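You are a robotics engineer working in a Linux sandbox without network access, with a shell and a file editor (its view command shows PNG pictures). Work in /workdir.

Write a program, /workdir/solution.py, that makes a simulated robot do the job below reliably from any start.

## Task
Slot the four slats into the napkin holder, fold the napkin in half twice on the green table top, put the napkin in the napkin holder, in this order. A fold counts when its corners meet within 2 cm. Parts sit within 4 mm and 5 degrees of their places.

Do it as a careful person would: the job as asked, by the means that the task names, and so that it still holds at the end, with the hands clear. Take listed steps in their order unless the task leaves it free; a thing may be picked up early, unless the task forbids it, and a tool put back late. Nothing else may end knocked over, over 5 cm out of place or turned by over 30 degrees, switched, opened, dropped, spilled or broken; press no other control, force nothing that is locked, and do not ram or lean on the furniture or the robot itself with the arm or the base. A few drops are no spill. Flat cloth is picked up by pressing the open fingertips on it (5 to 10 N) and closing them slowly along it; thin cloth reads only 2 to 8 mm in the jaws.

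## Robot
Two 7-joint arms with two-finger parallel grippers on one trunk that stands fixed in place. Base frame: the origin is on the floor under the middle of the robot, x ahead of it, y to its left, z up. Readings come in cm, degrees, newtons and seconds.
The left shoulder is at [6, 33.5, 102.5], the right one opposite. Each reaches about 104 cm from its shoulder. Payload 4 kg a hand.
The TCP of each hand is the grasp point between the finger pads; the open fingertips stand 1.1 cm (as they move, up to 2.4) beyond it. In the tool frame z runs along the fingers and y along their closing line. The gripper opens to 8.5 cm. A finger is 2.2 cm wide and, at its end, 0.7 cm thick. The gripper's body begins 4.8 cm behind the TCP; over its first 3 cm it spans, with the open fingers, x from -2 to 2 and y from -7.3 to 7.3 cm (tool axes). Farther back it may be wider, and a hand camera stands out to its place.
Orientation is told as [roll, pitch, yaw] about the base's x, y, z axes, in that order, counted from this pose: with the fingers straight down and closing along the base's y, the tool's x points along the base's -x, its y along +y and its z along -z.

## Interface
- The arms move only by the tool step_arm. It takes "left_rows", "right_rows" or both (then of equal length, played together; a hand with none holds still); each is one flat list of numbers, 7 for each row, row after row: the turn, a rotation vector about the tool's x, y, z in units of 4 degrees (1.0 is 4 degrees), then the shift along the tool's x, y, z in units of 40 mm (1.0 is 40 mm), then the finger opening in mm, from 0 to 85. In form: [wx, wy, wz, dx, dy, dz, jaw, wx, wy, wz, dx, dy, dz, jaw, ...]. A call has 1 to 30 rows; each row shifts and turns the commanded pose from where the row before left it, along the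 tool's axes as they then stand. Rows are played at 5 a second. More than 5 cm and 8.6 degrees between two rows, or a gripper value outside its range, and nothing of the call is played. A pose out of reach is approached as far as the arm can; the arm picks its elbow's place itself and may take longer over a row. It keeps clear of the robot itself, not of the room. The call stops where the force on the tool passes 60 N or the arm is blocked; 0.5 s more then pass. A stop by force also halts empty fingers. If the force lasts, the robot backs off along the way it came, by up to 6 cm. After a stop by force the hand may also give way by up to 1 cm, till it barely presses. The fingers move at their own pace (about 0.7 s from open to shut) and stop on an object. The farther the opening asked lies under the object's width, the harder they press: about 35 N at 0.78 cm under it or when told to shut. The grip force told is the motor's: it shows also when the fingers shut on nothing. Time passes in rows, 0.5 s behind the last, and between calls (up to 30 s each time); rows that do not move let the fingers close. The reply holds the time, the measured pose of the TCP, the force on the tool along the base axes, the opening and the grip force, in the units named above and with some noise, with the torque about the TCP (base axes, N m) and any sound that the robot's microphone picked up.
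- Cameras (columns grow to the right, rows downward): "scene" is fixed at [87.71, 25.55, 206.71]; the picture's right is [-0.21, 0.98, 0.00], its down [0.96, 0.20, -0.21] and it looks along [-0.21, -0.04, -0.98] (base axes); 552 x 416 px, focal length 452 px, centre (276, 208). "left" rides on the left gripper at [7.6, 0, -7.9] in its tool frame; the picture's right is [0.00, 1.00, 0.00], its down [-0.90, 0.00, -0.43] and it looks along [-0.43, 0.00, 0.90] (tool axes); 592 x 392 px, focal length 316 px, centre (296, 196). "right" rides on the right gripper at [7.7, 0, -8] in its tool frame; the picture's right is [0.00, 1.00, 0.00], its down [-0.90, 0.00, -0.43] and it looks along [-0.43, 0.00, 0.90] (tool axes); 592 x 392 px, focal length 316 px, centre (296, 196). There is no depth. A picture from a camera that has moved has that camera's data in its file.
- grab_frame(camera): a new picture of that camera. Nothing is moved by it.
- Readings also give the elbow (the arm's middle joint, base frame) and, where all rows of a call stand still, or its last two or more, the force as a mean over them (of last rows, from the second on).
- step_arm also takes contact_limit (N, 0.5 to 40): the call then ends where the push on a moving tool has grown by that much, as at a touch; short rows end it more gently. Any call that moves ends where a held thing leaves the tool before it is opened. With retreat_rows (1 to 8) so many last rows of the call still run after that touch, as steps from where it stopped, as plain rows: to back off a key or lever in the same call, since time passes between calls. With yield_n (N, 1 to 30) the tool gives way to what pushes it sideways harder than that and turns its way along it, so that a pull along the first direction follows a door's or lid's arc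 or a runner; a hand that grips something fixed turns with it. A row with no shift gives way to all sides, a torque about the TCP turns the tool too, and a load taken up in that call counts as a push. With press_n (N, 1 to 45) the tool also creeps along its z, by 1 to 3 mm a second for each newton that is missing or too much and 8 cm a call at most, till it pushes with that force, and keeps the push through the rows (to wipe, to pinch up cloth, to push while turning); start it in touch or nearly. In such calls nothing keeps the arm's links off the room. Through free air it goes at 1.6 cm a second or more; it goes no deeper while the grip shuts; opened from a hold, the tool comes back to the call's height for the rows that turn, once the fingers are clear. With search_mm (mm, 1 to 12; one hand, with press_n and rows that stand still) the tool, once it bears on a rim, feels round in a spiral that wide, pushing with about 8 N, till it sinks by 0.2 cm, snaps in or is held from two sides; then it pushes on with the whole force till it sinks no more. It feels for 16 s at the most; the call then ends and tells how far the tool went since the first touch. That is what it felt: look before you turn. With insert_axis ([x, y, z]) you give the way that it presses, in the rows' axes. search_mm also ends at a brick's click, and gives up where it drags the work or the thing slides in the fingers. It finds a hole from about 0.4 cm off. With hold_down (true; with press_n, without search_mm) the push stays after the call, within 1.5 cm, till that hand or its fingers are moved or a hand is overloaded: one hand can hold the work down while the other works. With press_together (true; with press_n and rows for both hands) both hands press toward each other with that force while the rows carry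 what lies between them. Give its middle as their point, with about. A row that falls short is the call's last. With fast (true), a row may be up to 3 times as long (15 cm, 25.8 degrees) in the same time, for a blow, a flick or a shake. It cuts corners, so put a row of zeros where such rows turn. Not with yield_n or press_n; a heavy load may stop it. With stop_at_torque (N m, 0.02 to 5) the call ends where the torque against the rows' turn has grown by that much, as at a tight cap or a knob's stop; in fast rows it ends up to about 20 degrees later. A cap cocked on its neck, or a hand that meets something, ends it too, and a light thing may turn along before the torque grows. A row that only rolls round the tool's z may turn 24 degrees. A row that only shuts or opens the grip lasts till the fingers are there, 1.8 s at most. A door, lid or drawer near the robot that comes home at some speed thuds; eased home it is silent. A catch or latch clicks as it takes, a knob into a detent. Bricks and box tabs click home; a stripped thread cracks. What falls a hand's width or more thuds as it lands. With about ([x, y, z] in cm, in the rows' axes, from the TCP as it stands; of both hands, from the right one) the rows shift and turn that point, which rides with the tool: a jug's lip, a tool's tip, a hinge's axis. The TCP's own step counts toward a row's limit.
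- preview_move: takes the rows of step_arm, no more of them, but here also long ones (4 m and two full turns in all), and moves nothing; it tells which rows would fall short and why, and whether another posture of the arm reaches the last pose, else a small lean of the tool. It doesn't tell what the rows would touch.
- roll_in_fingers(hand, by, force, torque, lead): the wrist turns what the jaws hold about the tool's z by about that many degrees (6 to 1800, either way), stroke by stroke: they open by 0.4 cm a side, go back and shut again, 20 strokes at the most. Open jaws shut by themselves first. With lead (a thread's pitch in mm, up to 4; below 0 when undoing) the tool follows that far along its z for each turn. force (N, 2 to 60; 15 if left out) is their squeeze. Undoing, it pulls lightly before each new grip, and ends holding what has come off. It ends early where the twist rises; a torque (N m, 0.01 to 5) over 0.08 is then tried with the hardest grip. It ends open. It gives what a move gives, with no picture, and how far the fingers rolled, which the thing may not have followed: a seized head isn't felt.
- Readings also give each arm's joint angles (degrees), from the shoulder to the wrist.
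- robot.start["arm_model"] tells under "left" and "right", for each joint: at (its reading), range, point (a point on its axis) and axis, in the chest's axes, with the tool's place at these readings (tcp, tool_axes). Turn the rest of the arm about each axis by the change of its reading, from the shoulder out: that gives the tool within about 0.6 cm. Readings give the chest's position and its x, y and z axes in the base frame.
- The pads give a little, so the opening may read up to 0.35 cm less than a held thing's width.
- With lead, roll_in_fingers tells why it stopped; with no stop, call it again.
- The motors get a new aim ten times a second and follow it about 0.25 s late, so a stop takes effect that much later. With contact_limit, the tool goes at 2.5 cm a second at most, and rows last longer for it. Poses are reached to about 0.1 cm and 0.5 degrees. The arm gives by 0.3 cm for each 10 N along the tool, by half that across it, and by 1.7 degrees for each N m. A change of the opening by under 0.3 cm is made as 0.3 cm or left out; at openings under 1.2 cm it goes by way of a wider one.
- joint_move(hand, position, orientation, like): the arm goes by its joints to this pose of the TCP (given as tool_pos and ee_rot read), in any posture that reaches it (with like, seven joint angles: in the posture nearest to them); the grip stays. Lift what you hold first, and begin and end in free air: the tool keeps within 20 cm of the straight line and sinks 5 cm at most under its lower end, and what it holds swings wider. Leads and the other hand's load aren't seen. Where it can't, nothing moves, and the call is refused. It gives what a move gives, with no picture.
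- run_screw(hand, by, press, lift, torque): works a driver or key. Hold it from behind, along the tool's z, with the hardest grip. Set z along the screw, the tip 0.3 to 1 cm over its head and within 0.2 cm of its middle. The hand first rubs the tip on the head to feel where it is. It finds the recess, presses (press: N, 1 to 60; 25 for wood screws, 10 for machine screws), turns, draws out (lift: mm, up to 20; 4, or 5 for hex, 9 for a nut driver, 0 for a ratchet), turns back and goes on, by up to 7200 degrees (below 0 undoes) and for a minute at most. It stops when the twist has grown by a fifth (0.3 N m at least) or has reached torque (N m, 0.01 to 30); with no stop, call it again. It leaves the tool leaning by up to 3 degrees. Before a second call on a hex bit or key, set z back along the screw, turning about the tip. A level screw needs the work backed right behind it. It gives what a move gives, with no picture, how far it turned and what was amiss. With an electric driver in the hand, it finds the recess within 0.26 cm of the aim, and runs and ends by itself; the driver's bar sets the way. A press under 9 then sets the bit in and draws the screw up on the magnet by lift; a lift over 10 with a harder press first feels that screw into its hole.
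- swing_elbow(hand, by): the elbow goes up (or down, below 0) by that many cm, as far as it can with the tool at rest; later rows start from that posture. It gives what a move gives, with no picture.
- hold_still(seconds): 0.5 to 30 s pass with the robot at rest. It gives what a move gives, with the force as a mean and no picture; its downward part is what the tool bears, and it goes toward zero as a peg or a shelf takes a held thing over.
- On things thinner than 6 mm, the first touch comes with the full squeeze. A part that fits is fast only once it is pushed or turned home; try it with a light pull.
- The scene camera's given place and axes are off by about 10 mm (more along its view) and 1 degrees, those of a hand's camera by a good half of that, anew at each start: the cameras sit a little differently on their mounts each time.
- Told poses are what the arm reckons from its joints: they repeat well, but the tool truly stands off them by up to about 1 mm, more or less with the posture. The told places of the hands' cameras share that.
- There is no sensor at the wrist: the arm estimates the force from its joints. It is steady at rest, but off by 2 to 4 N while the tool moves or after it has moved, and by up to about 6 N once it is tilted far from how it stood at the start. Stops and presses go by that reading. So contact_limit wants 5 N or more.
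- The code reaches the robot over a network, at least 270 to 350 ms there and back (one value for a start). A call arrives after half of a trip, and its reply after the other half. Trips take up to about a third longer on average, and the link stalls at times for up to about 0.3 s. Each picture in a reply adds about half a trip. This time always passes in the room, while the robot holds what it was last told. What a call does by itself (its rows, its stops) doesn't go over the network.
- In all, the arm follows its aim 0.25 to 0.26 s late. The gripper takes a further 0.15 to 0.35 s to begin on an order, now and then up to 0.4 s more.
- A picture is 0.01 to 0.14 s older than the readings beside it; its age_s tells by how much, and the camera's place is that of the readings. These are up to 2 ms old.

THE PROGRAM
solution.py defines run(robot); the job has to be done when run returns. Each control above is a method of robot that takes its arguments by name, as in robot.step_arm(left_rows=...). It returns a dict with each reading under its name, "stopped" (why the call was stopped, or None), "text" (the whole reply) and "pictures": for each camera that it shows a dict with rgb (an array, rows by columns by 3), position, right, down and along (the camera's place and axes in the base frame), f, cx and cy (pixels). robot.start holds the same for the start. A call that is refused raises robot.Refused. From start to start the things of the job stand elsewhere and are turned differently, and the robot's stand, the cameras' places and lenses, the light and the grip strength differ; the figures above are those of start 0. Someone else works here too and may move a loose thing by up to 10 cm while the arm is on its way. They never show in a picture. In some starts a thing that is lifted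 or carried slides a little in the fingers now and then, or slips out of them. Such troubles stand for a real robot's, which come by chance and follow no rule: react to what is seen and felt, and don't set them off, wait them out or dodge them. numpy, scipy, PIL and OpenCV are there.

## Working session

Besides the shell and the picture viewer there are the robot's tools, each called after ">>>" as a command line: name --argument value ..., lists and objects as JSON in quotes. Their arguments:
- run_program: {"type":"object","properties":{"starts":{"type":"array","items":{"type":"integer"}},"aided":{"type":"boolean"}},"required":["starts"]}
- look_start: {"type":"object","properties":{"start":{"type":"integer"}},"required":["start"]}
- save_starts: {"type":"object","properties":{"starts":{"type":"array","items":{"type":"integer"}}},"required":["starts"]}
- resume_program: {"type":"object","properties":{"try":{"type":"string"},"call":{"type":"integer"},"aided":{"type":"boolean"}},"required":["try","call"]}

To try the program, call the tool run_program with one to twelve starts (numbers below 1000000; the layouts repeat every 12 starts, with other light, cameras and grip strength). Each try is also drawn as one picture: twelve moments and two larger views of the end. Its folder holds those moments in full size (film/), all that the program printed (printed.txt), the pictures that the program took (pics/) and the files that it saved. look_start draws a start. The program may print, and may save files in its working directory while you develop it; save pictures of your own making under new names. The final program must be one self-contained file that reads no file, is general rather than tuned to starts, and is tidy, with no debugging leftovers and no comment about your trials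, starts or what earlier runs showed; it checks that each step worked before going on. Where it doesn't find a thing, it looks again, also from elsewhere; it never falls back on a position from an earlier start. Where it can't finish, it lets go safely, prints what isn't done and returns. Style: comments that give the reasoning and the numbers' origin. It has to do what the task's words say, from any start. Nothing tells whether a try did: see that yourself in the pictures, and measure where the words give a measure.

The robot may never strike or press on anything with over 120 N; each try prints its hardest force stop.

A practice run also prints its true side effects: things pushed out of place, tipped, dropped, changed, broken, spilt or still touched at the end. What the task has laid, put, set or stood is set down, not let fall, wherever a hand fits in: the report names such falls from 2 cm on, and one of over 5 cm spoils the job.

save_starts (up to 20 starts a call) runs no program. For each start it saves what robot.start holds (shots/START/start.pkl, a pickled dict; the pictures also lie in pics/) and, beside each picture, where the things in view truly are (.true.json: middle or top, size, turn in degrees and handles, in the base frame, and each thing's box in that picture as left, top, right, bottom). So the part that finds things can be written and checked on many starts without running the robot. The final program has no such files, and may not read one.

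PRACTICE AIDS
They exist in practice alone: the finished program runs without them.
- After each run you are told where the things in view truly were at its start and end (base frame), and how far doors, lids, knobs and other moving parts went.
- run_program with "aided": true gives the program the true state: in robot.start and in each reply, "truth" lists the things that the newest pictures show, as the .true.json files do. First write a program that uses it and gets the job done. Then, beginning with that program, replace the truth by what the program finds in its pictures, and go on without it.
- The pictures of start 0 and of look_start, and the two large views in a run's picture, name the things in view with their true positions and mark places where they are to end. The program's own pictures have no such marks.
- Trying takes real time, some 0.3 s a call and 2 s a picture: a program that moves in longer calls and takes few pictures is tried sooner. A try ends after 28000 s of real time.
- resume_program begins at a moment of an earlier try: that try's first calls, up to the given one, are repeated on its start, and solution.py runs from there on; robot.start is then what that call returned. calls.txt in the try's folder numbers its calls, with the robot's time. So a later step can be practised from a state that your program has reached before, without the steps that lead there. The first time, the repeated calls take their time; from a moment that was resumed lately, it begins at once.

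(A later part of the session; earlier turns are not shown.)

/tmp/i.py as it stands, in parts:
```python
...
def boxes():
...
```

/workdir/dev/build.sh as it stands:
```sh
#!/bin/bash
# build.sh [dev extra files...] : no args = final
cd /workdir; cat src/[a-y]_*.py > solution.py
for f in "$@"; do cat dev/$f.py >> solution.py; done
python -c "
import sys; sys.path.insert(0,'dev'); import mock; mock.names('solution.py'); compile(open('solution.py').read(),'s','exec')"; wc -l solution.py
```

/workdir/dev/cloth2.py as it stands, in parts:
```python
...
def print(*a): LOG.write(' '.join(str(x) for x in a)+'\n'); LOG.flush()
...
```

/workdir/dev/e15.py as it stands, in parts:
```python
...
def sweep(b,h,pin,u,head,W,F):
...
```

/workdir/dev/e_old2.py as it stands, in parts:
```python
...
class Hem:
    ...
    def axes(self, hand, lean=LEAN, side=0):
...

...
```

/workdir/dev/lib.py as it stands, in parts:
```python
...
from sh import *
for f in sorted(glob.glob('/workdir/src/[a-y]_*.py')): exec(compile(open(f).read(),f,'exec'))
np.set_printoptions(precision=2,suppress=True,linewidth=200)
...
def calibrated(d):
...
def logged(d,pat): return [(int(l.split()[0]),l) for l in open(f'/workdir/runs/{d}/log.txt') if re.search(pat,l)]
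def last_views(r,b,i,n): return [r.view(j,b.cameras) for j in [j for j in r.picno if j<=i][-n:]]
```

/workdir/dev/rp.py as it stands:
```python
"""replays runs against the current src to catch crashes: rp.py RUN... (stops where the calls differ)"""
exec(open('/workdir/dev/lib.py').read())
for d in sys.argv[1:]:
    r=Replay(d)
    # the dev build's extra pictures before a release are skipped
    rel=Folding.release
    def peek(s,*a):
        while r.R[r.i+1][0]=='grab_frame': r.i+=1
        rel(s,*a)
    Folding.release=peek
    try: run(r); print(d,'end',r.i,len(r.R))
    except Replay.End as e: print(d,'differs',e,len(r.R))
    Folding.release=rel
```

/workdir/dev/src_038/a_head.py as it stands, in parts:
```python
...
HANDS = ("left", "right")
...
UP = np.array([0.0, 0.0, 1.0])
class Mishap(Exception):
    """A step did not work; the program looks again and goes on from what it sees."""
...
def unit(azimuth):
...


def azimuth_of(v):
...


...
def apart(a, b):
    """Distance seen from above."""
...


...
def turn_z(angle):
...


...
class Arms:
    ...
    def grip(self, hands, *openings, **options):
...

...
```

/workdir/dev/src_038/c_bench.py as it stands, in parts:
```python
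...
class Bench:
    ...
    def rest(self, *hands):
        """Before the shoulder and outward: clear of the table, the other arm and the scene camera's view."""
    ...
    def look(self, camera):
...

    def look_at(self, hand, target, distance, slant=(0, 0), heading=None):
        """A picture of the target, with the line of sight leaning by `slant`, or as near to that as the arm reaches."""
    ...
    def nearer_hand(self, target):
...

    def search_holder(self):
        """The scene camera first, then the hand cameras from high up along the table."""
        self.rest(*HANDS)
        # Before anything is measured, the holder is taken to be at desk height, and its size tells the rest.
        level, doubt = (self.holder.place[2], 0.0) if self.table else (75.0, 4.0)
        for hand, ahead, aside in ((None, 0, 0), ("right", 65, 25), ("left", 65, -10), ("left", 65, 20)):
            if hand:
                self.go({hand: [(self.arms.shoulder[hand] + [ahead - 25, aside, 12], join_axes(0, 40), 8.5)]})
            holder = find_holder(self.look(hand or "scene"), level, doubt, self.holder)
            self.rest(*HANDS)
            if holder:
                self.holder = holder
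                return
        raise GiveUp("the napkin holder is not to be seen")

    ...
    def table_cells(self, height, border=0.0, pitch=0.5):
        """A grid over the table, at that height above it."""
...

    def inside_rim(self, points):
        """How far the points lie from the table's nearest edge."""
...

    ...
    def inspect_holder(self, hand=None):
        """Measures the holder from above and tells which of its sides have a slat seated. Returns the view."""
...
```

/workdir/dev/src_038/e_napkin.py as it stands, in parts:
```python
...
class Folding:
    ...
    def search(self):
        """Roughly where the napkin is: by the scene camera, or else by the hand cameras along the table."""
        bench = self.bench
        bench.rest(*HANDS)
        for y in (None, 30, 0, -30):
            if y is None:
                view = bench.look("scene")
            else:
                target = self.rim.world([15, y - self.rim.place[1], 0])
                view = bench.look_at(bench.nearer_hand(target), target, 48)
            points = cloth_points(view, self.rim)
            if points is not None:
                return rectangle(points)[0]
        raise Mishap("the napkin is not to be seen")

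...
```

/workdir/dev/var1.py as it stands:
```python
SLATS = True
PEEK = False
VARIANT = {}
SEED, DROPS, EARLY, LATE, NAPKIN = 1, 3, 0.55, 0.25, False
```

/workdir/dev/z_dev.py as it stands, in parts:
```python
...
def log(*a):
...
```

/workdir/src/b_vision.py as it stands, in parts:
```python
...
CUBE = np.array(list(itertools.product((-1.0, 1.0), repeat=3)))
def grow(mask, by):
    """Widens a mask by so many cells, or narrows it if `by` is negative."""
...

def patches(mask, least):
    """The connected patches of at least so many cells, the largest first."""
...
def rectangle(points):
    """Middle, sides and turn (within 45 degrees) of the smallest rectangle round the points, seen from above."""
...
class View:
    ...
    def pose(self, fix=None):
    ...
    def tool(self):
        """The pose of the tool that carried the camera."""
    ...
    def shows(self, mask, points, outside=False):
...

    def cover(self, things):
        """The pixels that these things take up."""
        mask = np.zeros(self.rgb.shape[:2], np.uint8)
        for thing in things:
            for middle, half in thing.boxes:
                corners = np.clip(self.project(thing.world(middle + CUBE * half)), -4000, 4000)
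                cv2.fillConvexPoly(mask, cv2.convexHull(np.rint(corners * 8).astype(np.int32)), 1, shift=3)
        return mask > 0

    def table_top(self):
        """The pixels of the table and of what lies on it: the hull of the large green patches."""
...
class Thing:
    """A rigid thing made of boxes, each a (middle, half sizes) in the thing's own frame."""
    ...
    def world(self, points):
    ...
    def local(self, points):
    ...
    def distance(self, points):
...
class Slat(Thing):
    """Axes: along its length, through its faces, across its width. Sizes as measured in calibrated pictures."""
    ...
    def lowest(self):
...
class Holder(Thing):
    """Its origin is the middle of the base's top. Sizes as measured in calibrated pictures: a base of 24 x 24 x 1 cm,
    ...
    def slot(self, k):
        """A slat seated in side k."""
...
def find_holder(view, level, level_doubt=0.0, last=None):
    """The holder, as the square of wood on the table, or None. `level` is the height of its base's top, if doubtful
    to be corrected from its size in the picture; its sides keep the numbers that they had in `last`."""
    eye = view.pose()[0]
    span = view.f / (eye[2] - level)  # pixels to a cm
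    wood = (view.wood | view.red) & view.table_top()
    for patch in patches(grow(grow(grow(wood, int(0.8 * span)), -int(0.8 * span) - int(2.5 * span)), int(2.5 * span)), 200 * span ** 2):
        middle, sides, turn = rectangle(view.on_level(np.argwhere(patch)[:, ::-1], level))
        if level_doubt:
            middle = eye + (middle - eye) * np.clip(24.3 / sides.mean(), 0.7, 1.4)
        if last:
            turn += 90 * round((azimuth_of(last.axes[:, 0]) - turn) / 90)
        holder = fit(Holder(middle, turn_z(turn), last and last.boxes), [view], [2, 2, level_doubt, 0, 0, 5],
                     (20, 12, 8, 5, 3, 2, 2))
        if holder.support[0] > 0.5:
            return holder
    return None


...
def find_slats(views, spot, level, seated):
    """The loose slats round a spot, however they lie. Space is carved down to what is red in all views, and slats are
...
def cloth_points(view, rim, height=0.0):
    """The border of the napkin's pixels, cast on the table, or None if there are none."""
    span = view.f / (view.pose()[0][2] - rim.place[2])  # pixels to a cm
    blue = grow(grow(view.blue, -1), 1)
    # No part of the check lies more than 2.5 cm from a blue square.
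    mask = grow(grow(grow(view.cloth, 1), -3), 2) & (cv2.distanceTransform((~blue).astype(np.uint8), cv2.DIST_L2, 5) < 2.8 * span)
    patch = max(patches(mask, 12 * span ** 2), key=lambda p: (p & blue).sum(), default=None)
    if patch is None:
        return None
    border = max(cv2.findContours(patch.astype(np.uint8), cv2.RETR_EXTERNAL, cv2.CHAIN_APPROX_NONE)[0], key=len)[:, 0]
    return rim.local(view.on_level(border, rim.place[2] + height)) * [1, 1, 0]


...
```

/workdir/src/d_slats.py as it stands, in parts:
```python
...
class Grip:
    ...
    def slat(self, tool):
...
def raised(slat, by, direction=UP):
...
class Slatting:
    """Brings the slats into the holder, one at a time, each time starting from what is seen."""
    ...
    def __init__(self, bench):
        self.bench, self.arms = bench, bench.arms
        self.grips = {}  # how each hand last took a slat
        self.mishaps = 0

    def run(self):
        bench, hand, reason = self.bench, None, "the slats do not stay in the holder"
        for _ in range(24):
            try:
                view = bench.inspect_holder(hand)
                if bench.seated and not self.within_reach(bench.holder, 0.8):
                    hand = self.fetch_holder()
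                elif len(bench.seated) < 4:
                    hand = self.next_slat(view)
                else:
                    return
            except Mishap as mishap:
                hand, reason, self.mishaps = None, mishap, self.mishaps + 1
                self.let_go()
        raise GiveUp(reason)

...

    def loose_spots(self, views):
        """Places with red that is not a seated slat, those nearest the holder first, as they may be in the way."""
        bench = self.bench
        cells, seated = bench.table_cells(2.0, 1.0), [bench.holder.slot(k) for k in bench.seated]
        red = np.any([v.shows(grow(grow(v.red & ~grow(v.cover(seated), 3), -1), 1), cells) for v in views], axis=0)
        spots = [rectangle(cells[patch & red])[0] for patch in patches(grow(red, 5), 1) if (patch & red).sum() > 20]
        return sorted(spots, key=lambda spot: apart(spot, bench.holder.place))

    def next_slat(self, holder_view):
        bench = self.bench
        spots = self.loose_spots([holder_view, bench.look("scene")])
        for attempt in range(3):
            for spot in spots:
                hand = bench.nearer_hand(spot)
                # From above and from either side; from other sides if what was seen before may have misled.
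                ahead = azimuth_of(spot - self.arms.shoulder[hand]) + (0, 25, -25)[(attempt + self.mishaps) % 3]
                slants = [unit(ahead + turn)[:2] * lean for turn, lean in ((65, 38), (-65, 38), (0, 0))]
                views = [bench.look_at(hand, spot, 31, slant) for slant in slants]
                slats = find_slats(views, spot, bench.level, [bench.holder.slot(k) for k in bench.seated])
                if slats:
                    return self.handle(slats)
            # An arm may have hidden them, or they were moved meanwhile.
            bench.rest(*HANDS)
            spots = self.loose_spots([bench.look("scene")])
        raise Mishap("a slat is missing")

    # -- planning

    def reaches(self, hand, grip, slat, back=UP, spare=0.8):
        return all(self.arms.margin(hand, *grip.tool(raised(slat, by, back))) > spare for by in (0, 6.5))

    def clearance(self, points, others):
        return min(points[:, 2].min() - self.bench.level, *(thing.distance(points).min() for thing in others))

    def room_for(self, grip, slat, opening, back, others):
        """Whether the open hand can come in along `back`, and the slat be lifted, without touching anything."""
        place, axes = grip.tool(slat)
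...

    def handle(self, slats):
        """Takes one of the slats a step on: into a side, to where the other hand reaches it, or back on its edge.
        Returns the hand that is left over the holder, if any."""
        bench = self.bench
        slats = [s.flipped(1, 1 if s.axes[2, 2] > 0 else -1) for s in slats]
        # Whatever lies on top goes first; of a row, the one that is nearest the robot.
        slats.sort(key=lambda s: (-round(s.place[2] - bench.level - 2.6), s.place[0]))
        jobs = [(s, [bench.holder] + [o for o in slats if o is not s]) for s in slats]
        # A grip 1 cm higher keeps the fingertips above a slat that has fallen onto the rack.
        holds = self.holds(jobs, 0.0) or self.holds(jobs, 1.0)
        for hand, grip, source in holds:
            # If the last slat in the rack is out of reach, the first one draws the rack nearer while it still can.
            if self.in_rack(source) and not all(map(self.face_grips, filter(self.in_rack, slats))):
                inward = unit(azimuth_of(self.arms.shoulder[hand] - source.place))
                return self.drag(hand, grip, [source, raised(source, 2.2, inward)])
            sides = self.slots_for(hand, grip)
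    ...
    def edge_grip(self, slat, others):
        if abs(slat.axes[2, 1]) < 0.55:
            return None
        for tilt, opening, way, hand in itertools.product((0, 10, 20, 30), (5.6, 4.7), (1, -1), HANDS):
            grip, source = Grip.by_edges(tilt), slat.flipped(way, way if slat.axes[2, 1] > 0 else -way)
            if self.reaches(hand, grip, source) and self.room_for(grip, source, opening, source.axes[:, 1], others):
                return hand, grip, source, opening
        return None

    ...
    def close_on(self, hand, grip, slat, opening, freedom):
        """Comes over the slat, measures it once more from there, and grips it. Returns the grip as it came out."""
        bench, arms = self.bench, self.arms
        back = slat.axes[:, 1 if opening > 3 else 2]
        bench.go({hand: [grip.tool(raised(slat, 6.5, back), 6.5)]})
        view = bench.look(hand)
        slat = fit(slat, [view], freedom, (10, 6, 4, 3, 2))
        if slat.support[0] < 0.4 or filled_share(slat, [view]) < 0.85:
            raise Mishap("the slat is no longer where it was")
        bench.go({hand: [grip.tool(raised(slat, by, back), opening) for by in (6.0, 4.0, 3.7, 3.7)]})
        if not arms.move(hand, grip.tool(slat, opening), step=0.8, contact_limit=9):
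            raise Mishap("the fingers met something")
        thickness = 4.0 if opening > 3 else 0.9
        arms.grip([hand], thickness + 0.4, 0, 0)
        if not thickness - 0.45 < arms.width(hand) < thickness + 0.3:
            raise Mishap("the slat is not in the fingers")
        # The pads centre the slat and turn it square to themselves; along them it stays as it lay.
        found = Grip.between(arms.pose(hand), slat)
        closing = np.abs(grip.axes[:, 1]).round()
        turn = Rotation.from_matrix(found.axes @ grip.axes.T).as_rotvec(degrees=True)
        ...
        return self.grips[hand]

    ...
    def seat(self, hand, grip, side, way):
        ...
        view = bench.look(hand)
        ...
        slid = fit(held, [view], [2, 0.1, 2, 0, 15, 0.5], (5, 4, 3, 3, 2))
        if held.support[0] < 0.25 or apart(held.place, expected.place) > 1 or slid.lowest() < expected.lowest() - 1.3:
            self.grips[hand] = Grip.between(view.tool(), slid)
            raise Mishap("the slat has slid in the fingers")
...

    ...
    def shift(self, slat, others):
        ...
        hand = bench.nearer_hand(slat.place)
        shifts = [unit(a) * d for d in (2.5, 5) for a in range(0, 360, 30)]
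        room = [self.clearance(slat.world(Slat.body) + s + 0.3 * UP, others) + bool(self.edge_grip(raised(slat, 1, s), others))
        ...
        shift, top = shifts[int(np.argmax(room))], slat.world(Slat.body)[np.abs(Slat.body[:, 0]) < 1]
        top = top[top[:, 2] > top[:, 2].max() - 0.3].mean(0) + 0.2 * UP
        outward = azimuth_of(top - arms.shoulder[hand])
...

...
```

View /workdir/z.png

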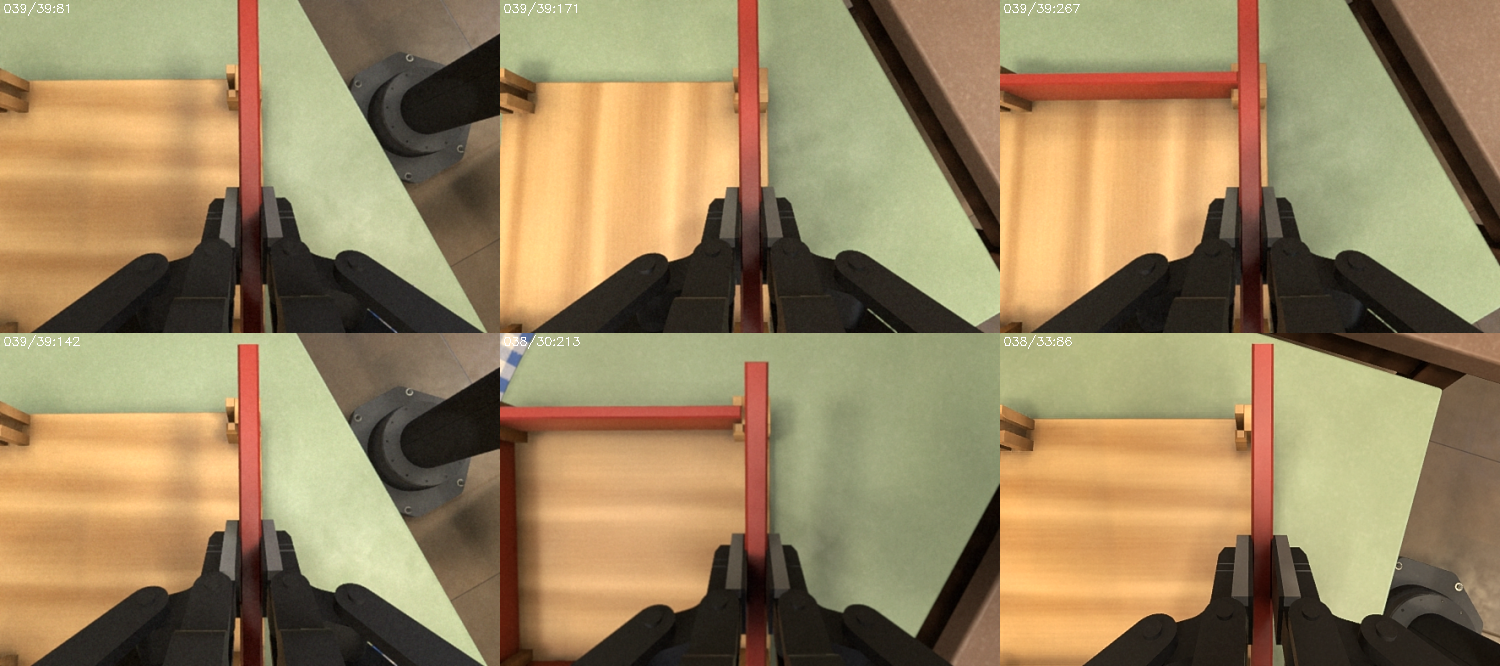

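```bash
cd /workdir; cat > dev/ed.py <<'EOF'
def sub(f,a,b):
    f='/workdir/src/'+f; s=open(f).read(); assert s.count(a)==1,(f,a,s.count(a)); open(f,'w').write(s.replace(a,b))
def between(f,a,b,new):
    f='/workdir/src/'+f; s=open(f).read(); assert s.count(a)==1,(a,s.count(a)); i=s.index(a); j=s.index(b,i); open(f,'w').write(s[:i]+new+s[j:])
A,B,C,D,E,Y='a_head.py b_vision.py c_bench.py d_slats.py e_napkin.py y_run.py'.split()
EOF
python - <<'EOF'
exec(open('/workdir/dev/ed.py').read())
sub(C,'''    def search_holder(self):''','''    def sweep(self):
        """Pictures of the whole table, for as long as they are asked for: the scene camera's with both arms out of its
        way, then the hand cameras'. From 48 cm one takes in 60 x 90 cm."""
        self.rest(*HANDS)
        yield self.look("scene")
        for aside in (0, 30, -30):
            target = self.table.world([20 - self.table.boxes[0, 1, 0], aside, 0])
            yield self.look_at(self.nearer_hand(target), target, 48)

    def search_holder(self):''')
between(E,'''        """Roughly where the napkin is: by''','''            points = cloth_points(view, self.rim)
            if points is not None:
                return rectangle''','''        """Roughly where the napkin is."""
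        for view in self.bench.sweep():
''')
between(D,'''    def loose_spots(self, views):''','''    # -- planning''','''    def loose_spots(self, views):
        """Places with red that is not a seated slat, those nearest the holder first, as they may be in the way.
        A slat seen edge-on by the scene camera leaves as little as 4 square cm (16 cells) of it."""
        bench = self.bench
        cells, seated = bench.table_cells(2.0, 1.0), [bench.holder.slot(k) for k in bench.seated]
        red = np.any([view.shows(view.red & ~grow(view.cover(seated), 3), cells) for view in views], axis=0)
        spots = [rectangle(cells[patch & red])[0] for patch in patches(grow(red, 5), 1) if (patch & red).sum() > 15]
        return sorted(spots, key=lambda spot: apart(spot, bench.holder.place))

    def racks(self, views):
        """What is wooden on the table besides the holder, as plain blocks. They are 0.4 cm lower than the rack's teeth,
        so that a slat lying on those stays in the fingers' reach."""
        bench = self.bench
        cells = bench.table_cells(0.4, -2.0)
        wood = np.any([view.shows(grow(grow(view.wood, -2), 2), cells) for view in views], axis=0)
        wood &= np.all([view.shows(view.wood | view.red | view.dark, cells, True) for view in views], axis=0)
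        wood &= bench.holder.distance(cells) > 4
        blocks = [rectangle(cells[patch & wood]) for patch in patches(grow(wood, 6), 1) if (patch & wood).sum() > 100]
        return [Thing(middle, turn_z(turn), [([0, 0, 0], [*sides / 2 + 0.3, 1.0])]) for middle, sides, turn in blocks]

    def next_slat(self, holder_view):
        bench = self.bench
        overviews = itertools.chain([[holder_view, bench.look("scene")]], ([view] for view in bench.sweep()))
        for attempt, overview in enumerate(overviews):
            for spot in self.loose_spots(overview):
                hand = bench.nearer_hand(spot)
                # From above and from either side; from other sides if what was seen before may have misled.
                ahead = azimuth_of(spot - self.arms.shoulder[hand]) + (0, 25, -25)[(attempt + self.mishaps) % 3]
                slants = [unit(ahead + turn)[:2] * lean for turn, lean in ((65, 38), (-65, 38), (0, 0))]
                views = [bench.look_at(hand, spot, 31, slant) for slant in slants]
                slats = find_slats(views, spot, bench.level, [bench.holder.slot(k) for k in bench.seated])
                if slats:
                    return self.handle(slats, [bench.holder] + self.racks(views))
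        raise Mishap("a slat is missing")

''')
sub(D,"def handle(self, slats):","def handle(self, slats, obstacles):")
sub(D,"jobs = [(s, [bench.holder] + [o for o in slats if o is not s]) for s in slats]","jobs = [(s, obstacles + [o for o in slats if o is not s]) for s in slats]")
sub(D,'''        self.mishaps = 0
''','''        self.blocked = []  # places of the tool that it was kept from by something unseen
        self.mishaps = 0
''')
sub(D,'''            if self.reaches(hand, grip, source) and self.room_for(grip, source, opening, source.axes[:, 1], others):
''','''            if (self.reaches(hand, grip, source) and self.room_for(grip, source, opening, source.axes[:, 1], others)
                    and all(apart(grip.tool(source)[0], place) > 2 for place in self.blocked)):
''')
sub(D,'''            raise Mishap("the fingers met something")''','''            self.blocked.append(grip.tool(slat)[0])
            raise Mishap("the fingers met something")''')
between(D,'''        shifts = [unit(a) * d''','''        top = top[top[:, 2] >''','''
        def gain(shift):
            """Room to take the slat, and to the other things; its middle has to stay 5 cm inside the rim."""
            return (bool(self.edge_grip(raised(slat, 1, shift), others))
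                    + self.clearance(slat.world(Slat.body) + shift + 0.3 * UP, others)
                    + min(0.0, bench.inside_rim(slat.place + shift) - 5))

        shift = max((unit(azimuth) * by for by in (2.5, 5) for azimuth in range(0, 360, 30)), key=gain)
        top = slat.world(Slat.body)[np.abs(Slat.body[:, 0]) < 1]
''')
sub(D,'''        if held.support[0] < 0.25 or apart(held.place, expected.place) > 1 or slid.lowest() < expected.lowest() - 1.3:
''','''        runs_on = view.shows(view.red, held.world([10.0, 0, 2.0]))  # past its far end and out of the picture
        if (runs_on or held.support[0] < 0.25 or apart(held.place, expected.place) > 1
                or slid.lowest() < expected.lowest() - 1.3):
''')
sub(D,'''        for _ in range(24):
            try:
                view = bench.inspect_holder(hand)''','''        for _ in range(30):
            try:
                view = bench.inspect_holder(hand)''')
EOF
cat > dev/rk.py <<'EOF'
"""checks loose_spots and racks against the truth: rk.py GLOB..."""
exec(open('/workdir/dev/lib.py').read())
def one(d):
    d=d.split('/')[-1]; out=[]
    try: r,b=calibrated(d)
    except BaseException as e: return [f'{d} no replay']
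    s=Slatting(b); nspot=0; errs=[]
    ins=logged(d,'< inspect_holder'); L=open(f'/workdir/runs/{d}/log.txt').read().split('\n')
    for n,l in enumerate(L):
        m=re.search(r'^ *(\d+) .*> (loose_spots \[view, view|find_slats)',l)
        if not m: continue
        i=int(m[1]); T=r.R[max(j for j in r.picno if j<=i)][2].get('truth') or []
        if m[2]=='find_slats':
            K=[t for j in r.picno if j<=i for t in r.R[j][2].get('truth') or [] if t['name']=='slotted block'][-1:]
            for k in s.racks(last_views(r,b,i,3)):
                if not K: continue
                t=Thing(K[0]['centre'],turn_z(K[0]['yaw'])); c=t.local(k.world(CUBE*k.boxes[0,1]))
                e=np.r_[c[:,:2].min(0),c[:,:2].max(0)]; errs.append(e)
                if np.abs(e).max()>8.2: out.append(f'{d}:{i} rack {e.round(1)}')
            continue
        k=max(j for j in range(n) if '< inspect_holder' in L[j]); h=re.search(r'H(\[.*?\]) y(-?[\d.]+)',L[k-1]); b.holder=Holder(json.loads(h[1]),turn_z(float(h[2])))
        b.seated=[q for q in range(4) if float(re.search(r' s\[([\d.]+)',L[k-5+q])[1])>0.38]
        if not T: continue
        loose=[t['centre'] for t in T if t['name']=='side slat' and all(apart(t['centre'],b.holder.slot(q).place)>1 for q in b.seated)]
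        spots=s.loose_spots(last_views(r,b,i,2)); nspot+=1
        for p in spots:
            if all(apart(p,c)>10 for c in loose): out.append(f'{d}:{i} false spot {p.round(0)}')
        for c in loose:
            if all(apart(p,c)>12 for p in spots): out.append(f'{d}:{i} missed {c}')
    return out+[f'{d} {nspot} overviews; racks {len(errs)} median {np.median(errs,axis=0).round(1) if errs else ""}']
if __name__=='__main__':
    import multiprocessing as mp
    with mp.Pool(2) as P:
        for o in P.imap(one,[d for g in sys.argv[1:] for d in sorted(glob.glob(f'/workdir/runs/{g}'))]): print('\n'.join(o[-7:]),flush=True)
EOF
export OMP_NUM_THREADS=1 OPENBLAS_NUM_THREADS=1; time python dev/rk.py '038_*' '039_*' 2>&1 | cut -c1-150 | tail -90
```

```text
038_start33:231 rack [-12.2  -7.4  12.2  13.6]
038_start33:231 rack [ 63.1 -40.6  85.8 -23.2]
038_start33 7 overviews; racks 8 median [-9.7 -7.   9.7  7. ]
038_start34:45 rack [-10.5  -7.1   9.6   7.1]
038_start34:75 rack [-10.8  -7.    9.6   7. ]
038_start34:104 rack [-10.3  -7.2   9.6   7. ]
038_start34:133 rack [-9.9 -7.   9.4  7. ]
038_start34 5 overviews; racks 4 median [-10.4  -7.    9.6   7. ]
038_start35:45 rack [-8.5 -6.8  9.1  5.5]
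038_start35:99 rack [-8.3 -7.1  8.1  7.4]
038_start35:123 rack [-8.3 -6.8  8.1  7.1]
038_start35:152 rack [-7.7 -6.9  8.7  7.1]
038_start35:212 rack [-11.4  -7.2   7.5   3.4]
038_start35 7 overviews; racks 7 median [-8.3 -6.9  8.1  7.1]
039_start36:46 rack [-11.   -7.1   7.5   7.1]
039_start36:75 rack [-10.8  -7.1   7.6   7. ]
039_start36:104 rack [-10.9  -7.    7.4   6.9]
039_start36:129 rack [-9.8 -8.6  7.5  7. ]
039_start36:209 rack [-8.2 -7.   7.9  6.9]
039_start36:275 rack [-11.8 -13.9  11.7   4.7]
039_start36 8 overviews; racks 6 median [-10.8  -7.1   7.6   7. ]
039_start37:336 false spot [ 88. -31.  76.]
039_start37:344 false spot [ 83. -31.  76.]
039_start37:352 false spot [ 88. -31.  76.]
039_start37:360 false spot [ 87. -31.  76.]
039_start37:368 false spot [ 90. -31.  76.]
039_start37:376 false spot [ 86. -31.  76.]
039_start37 24 overviews; racks 4 median [-9.8 -7.   8.8  6.9]
039_start38:153 false spot [ 67. -35.  76.]
039_start38:165 rack [-8.5 -7.2  7.4  7. ]
039_start38:191 rack [-11.5  -2.8   8.1   9.4]
039_start38:304 rack [-10.6  -8.5   7.7   7. ]
039_start38:304 rack [31.1 52.5 38.5 69.1]
039_start38:329 rack [-10.6  -4.3   7.8   7. ]
039_start38 10 overviews; racks 10 median [-10.5  -7.1   7.8   7. ]
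039_start39:107 rack [-6.9 -0.3  8.4  8. ]
039_start39:132 rack [-12.2  -8.2   8.9   4.2]
039_start39:132 rack [20.5 14.1 32.5 19.6]
039_start39:161 rack [-10.   -7.1   8.3   7. ]
039_start39:257 rack [-9.4 -7.   7.4  7. ]
039_start39:321 rack [-9.4 -7.2  7.4  7.2]
039_start39 10 overviews; racks 8 median [-9.4 -7.1  8.3  7.1]
039_start40:70 rack [-12.8   3.2   4.8   7.1]
039_start40:100 rack [-10.3  -7.    9.7   6.9]
039_start40:131 rack [-10.4  -7.    9.6   6.9]
039_start40:161 rack [-10.   -7.    7.6   6.9]
039_start40:187 rack [-9.2 -7.1  7.4  7.4]
039_start40:213 rack [-9.5 -7.3  7.3  7. ]
039_start40 7 overviews; racks 8 median [-9.8 -7.   8.4  7. ]
039_start41:240 rack [-10.3  -7.2   7.8  -0.5]
039_start41:284 rack [-9.9 -6.9  9.8  7. ]
039_start41:313 rack [-9.9 -7.   9.6  6.9]
039_start41:340 rack [-9.4 -6.9  7.3  5.8]
039_start41:394 rack [-8.3 -7.   7.4  6.8]
039_start41:418 rack [-13.1  -7.1   7.5   7. ]
039_start41 14 overviews; racks 15 median [-9.6 -7.   8.3  6.9]
039_start42:45 rack [-9.9 -7.   9.8  5.7]
039_start42:113 rack [-7.7 -7.1  8.3  7.1]
039_start42:143 rack [-8.2 -6.9  8.   6.9]
039_start42:168 rack [-8.8 -6.9  9.4  6.3]
039_start42 7 overviews; racks 7 median [-8.  -6.9  8.   6.9]
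039_start43:46 rack [-8.5 -7.   8.6  5.6]
039_start43:133 rack [-10.8  -7.    7.2   1.9]
039_start43:178 rack [-8.7 -6.9  8.   6.9]
039_start43 8 overviews; racks 5 median [-8.5 -7.   8.   6.8]
039_start44:45 rack [-10.   -7.    8.9   7. ]
039_start44:74 rack [-10.   -7.    9.1   7. ]
039_start44:104 rack [-9.7 -7.   9.1  6.9]
039_start44:128 rack [-8.7 -7.6  7.8  7.5]
039_start44 5 overviews; racks 5 median [-9.7 -7.   8.9  7. ]
039_start45:46 rack [-10.1  -6.8   9.4   7.2]
039_start45:75 rack [-10.1  -6.9   9.5   7.2]
039_start45:105 rack [-9.7 -6.9  8.3  7.2]
039_start45:119 false spot [ 86. -35.  76.]
039_start45:160 false spot [ 87. -35.  76.]
039_start45:191 false spot [ 87. -35.  76.]
039_start45 6 overviews; racks 5 median [-9.7 -6.9  8.3  7.2]
039_start46:75 rack [-10.2  -7.1   9.1   6.8]
039_start46:100 rack [-9.7 -8.4  7.8  7.5]
039_start46:129 rack [-9.  -8.2  7.6  7.2]
039_start46:203 rack [11.5 35.9 25.3 44.6]
039_start46:212 false spot [ 79. -35.  76.]
039_start46:262 rack [-10.2  -6.9   7.5   7. ]
039_start46 24 overviews; racks 22 median [-7.5 -7.1  7.7  7.5]
039_start47:45 rack [-9.5 -7.   8.2  6.9]
039_start47:70 rack [-9.8 -7.  13.8  7. ]
039_start47:100 rack [-10.1  -7.    9.1   6.9]
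039_start47:129 rack [-10.2  -7.1   9.1   7. ]
039_start47:220 rack [ -6.5 -10.5   9.    0.1]
039_start47 7 overviews; racks 6 median [-9.7 -7.   9.1  6.9]
real	0m45.719s
user	1m28.352s
sys	0m1.258s
```

```bash
cd /workdir; python - <<'EOF'
exec(open('/workdir/dev/ed.py').read())
sub(D,"view.shows(view.wood | view.red | view.dark, cells, True) for view in views","view.shows(view.wood | view.red | view.dark, cells) for view in views")
sub(D,"red = np.any([view.shows(view.red & ~grow(view.cover(seated), 3), cells) for view in views], axis=0)",
 "red = np.any([view.shows(view.without_specks(view.red, bench.level) & ~grow(view.cover(seated), 3), cells)\n                      for view in views], axis=0)")
sub(D,"view.shows(grow(grow(view.wood, -2), 2), cells) for view in views","view.shows(view.without_specks(view.wood, bench.level), cells) for view in views")
sub(B,'''    def cover(self, things):''','''    def span(self, z):
        """Pixels to a cm at that height, straight under the camera."""
        return self.f / (self.pose()[0][2] - z)

    def without_specks(self, mask, z):
        """Leaves out what is under 0.5 cm wide."""
        radius = int(0.25 * self.span(z))
        return grow(grow(mask, -radius), radius)

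    def cover(self, things):''')
sub(B,'''    eye = view.pose()[0]
    span = view.f / (eye[2] - level)  # pixels to a cm
    wood = (view.wood | view.red) & view.table_top()
    for patch in patches(grow(grow(grow(wood, int(0.8 * span)), -int(0.8 * span) - int(2.5 * span)), int(2.5 * span)), 200 * span ** 2):
''','''    eye, span = view.pose()[0], view.span(level)
    # Gaps of up to 1.6 cm are closed, and what is under 5 cm wide, like a slat that touches it, is cut off.
    gap, spur = int(0.8 * span), int(2.5 * span)
    wood = grow(grow(grow((view.wood | view.red) & view.table_top(), gap), -gap - spur), spur)
    for patch in patches(wood, 200 * span ** 2):
''')
sub(B,'''    span = view.f / (view.pose()[0][2] - rim.place[2])  # pixels to a cm
    blue = grow(grow(view.blue, -1), 1)
    # No part of the check lies more than 2.5 cm from a blue square.
    mask = grow(grow(grow(view.cloth, 1), -3), 2) & (cv2.distanceTransform((~blue).astype(np.uint8), cv2.DIST_L2, 5) < 2.8 * span)
''','''    span, blue = view.span(rim.place[2]), grow(grow(view.blue, -1), 1)
    # No part of the check lies more than 2.5 cm from a blue square.
    near_blue = cv2.distanceTransform((~blue).astype(np.uint8), cv2.DIST_L2, 5) < 2.8 * span
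    mask = grow(grow(grow(view.cloth, 1), -3), 2) & near_blue
''')
EOF
sed -i 's/if np.abs(e).max()>8.2/if np.abs(e).max()>13/' dev/rk.py
export OMP_NUM_THREADS=1 OPENBLAS_NUM_THREADS=1; time python dev/rk.py '030_*' '038_*' '039_*' 2>&1 | cut -c1-150 | grep -v median | tail -60
```

```text
030_start29:64 false spot [ 95. -35.  76.]
030_start29:94 false spot [ 98. -36.  76.]
038_start29:64 false spot [ 95. -35.  76.]
038_start29:94 false spot [ 95. -35.  76.]
038_start29:123 false spot [ 95. -36.  76.]
039_start37:336 false spot [ 88. -31.  76.]
039_start37:344 false spot [ 85. -31.  76.]
039_start37:352 false spot [ 88. -31.  76.]
039_start37:360 false spot [ 89. -31.  76.]
039_start37:368 false spot [ 90. -31.  76.]
039_start37:376 false spot [ 88. -31.  76.]
039_start40:213 rack [-6.2 -7.9 13.2 12.7]
039_start45:119 false spot [ 87. -35.  76.]
039_start47:70 rack [-9.8 -7.  13.8  7. ]
real	1m1.399s
user	1m59.440s
sys	0m1.773s
```

```bash
cd /workdir; python - <<'EOF'
exec(open('/workdir/dev/ed.py').read())
sub(D,'''        return sorted(spots, key=lambda spot: apart(spot, bench.holder.place))''','''        return sorted(spots, key=lambda spot: (bench.inside_rim(spot) < 2, apart(spot, bench.holder.place)))''')
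sub(D,'''those nearest the holder first, as they may be in the way.
        A slat seen edge-on by the scene camera leaves as little as 4 square cm (16 cells) of it."""''','''those nearest the holder first, as they may be in the way;
        those on the rim last, where dark wood can look red. Seen edge-on from afar, a slat shows 4 square cm of it."""''')
EOF
sed -i 's/^SEED, DROPS.*/SEED, DROPS, EARLY, LATE, NAPKIN = 2, 3, 0.6, 0.25, False/' dev/var1.py
export OMP_NUM_THREADS=1 OPENBLAS_NUM_THREADS=1; python dev/rp.py 038_start26 038_start29; cat > /tmp/v.py <<'EOF'
exec(open('/workdir/dev/lib.py').read())
for d,i,seated in (('039_start46',286,[0,1,3]),('038_start24',71,[]),('038_start24',209,[]),('038_start24',230,[])):
    r,b=calibrated(d); s=Slatting(b); vs=last_views(r,b,i,3); b.seated=seated
    spot=np.array(json.loads(re.search(r'\] (\[[^\]]*\])',[l for j,l in logged(d,'> find_slats') if j==i][0])[1]))
    S=find_slats(vs,spot,b.level,[]); b.taken_places=lambda: b.holder.place[None]
    for n in ('drag','take','turn_up'): setattr(s,n,lambda *a,n=n:(print(d,i,n,a[0],a[1].place,a[2].place if n!='drag' else ''),1/0))
    b.rest=lambda *a:0; b.go=lambda w,*a:print('shift at',w[next(iter(w))][0][0]); mv=[]
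    b.arms.move=lambda h,*w,**k:mv.append(w[0][0]-b.arms.pose(h)[0]); b.arms.grip=lambda *a,**k:0; b.rise=lambda *a:print(mv[-1])
    t=time.time()
    try: s.handle(S,[b.holder]+s.racks(vs))
    except ZeroDivisionError: pass
    print(time.time()-t)
EOF
python /tmp/v.py; dev/build.sh z_dev var1 cl drop
```

```text
038_start26 end 302 303
038_start29 end 272 273
shift at [72.86 55.57 85.4 ]
[2.5 0.  0. ]
1.419327974319458
038_start24 71 take left [-4.    0.    2.48] [62.78 54.79 76.65]
0.2042226791381836
038_start24 209 take left [-0.85  0.    3.05] [58.76 55.28 76.39]
0.1511397361755371
038_start24 230 take left [-0.85  0.    3.05] [58.77 55.25 76.38]
0.15851449966430664
UNDEFINED _F in _brief
1802 solution.py
```

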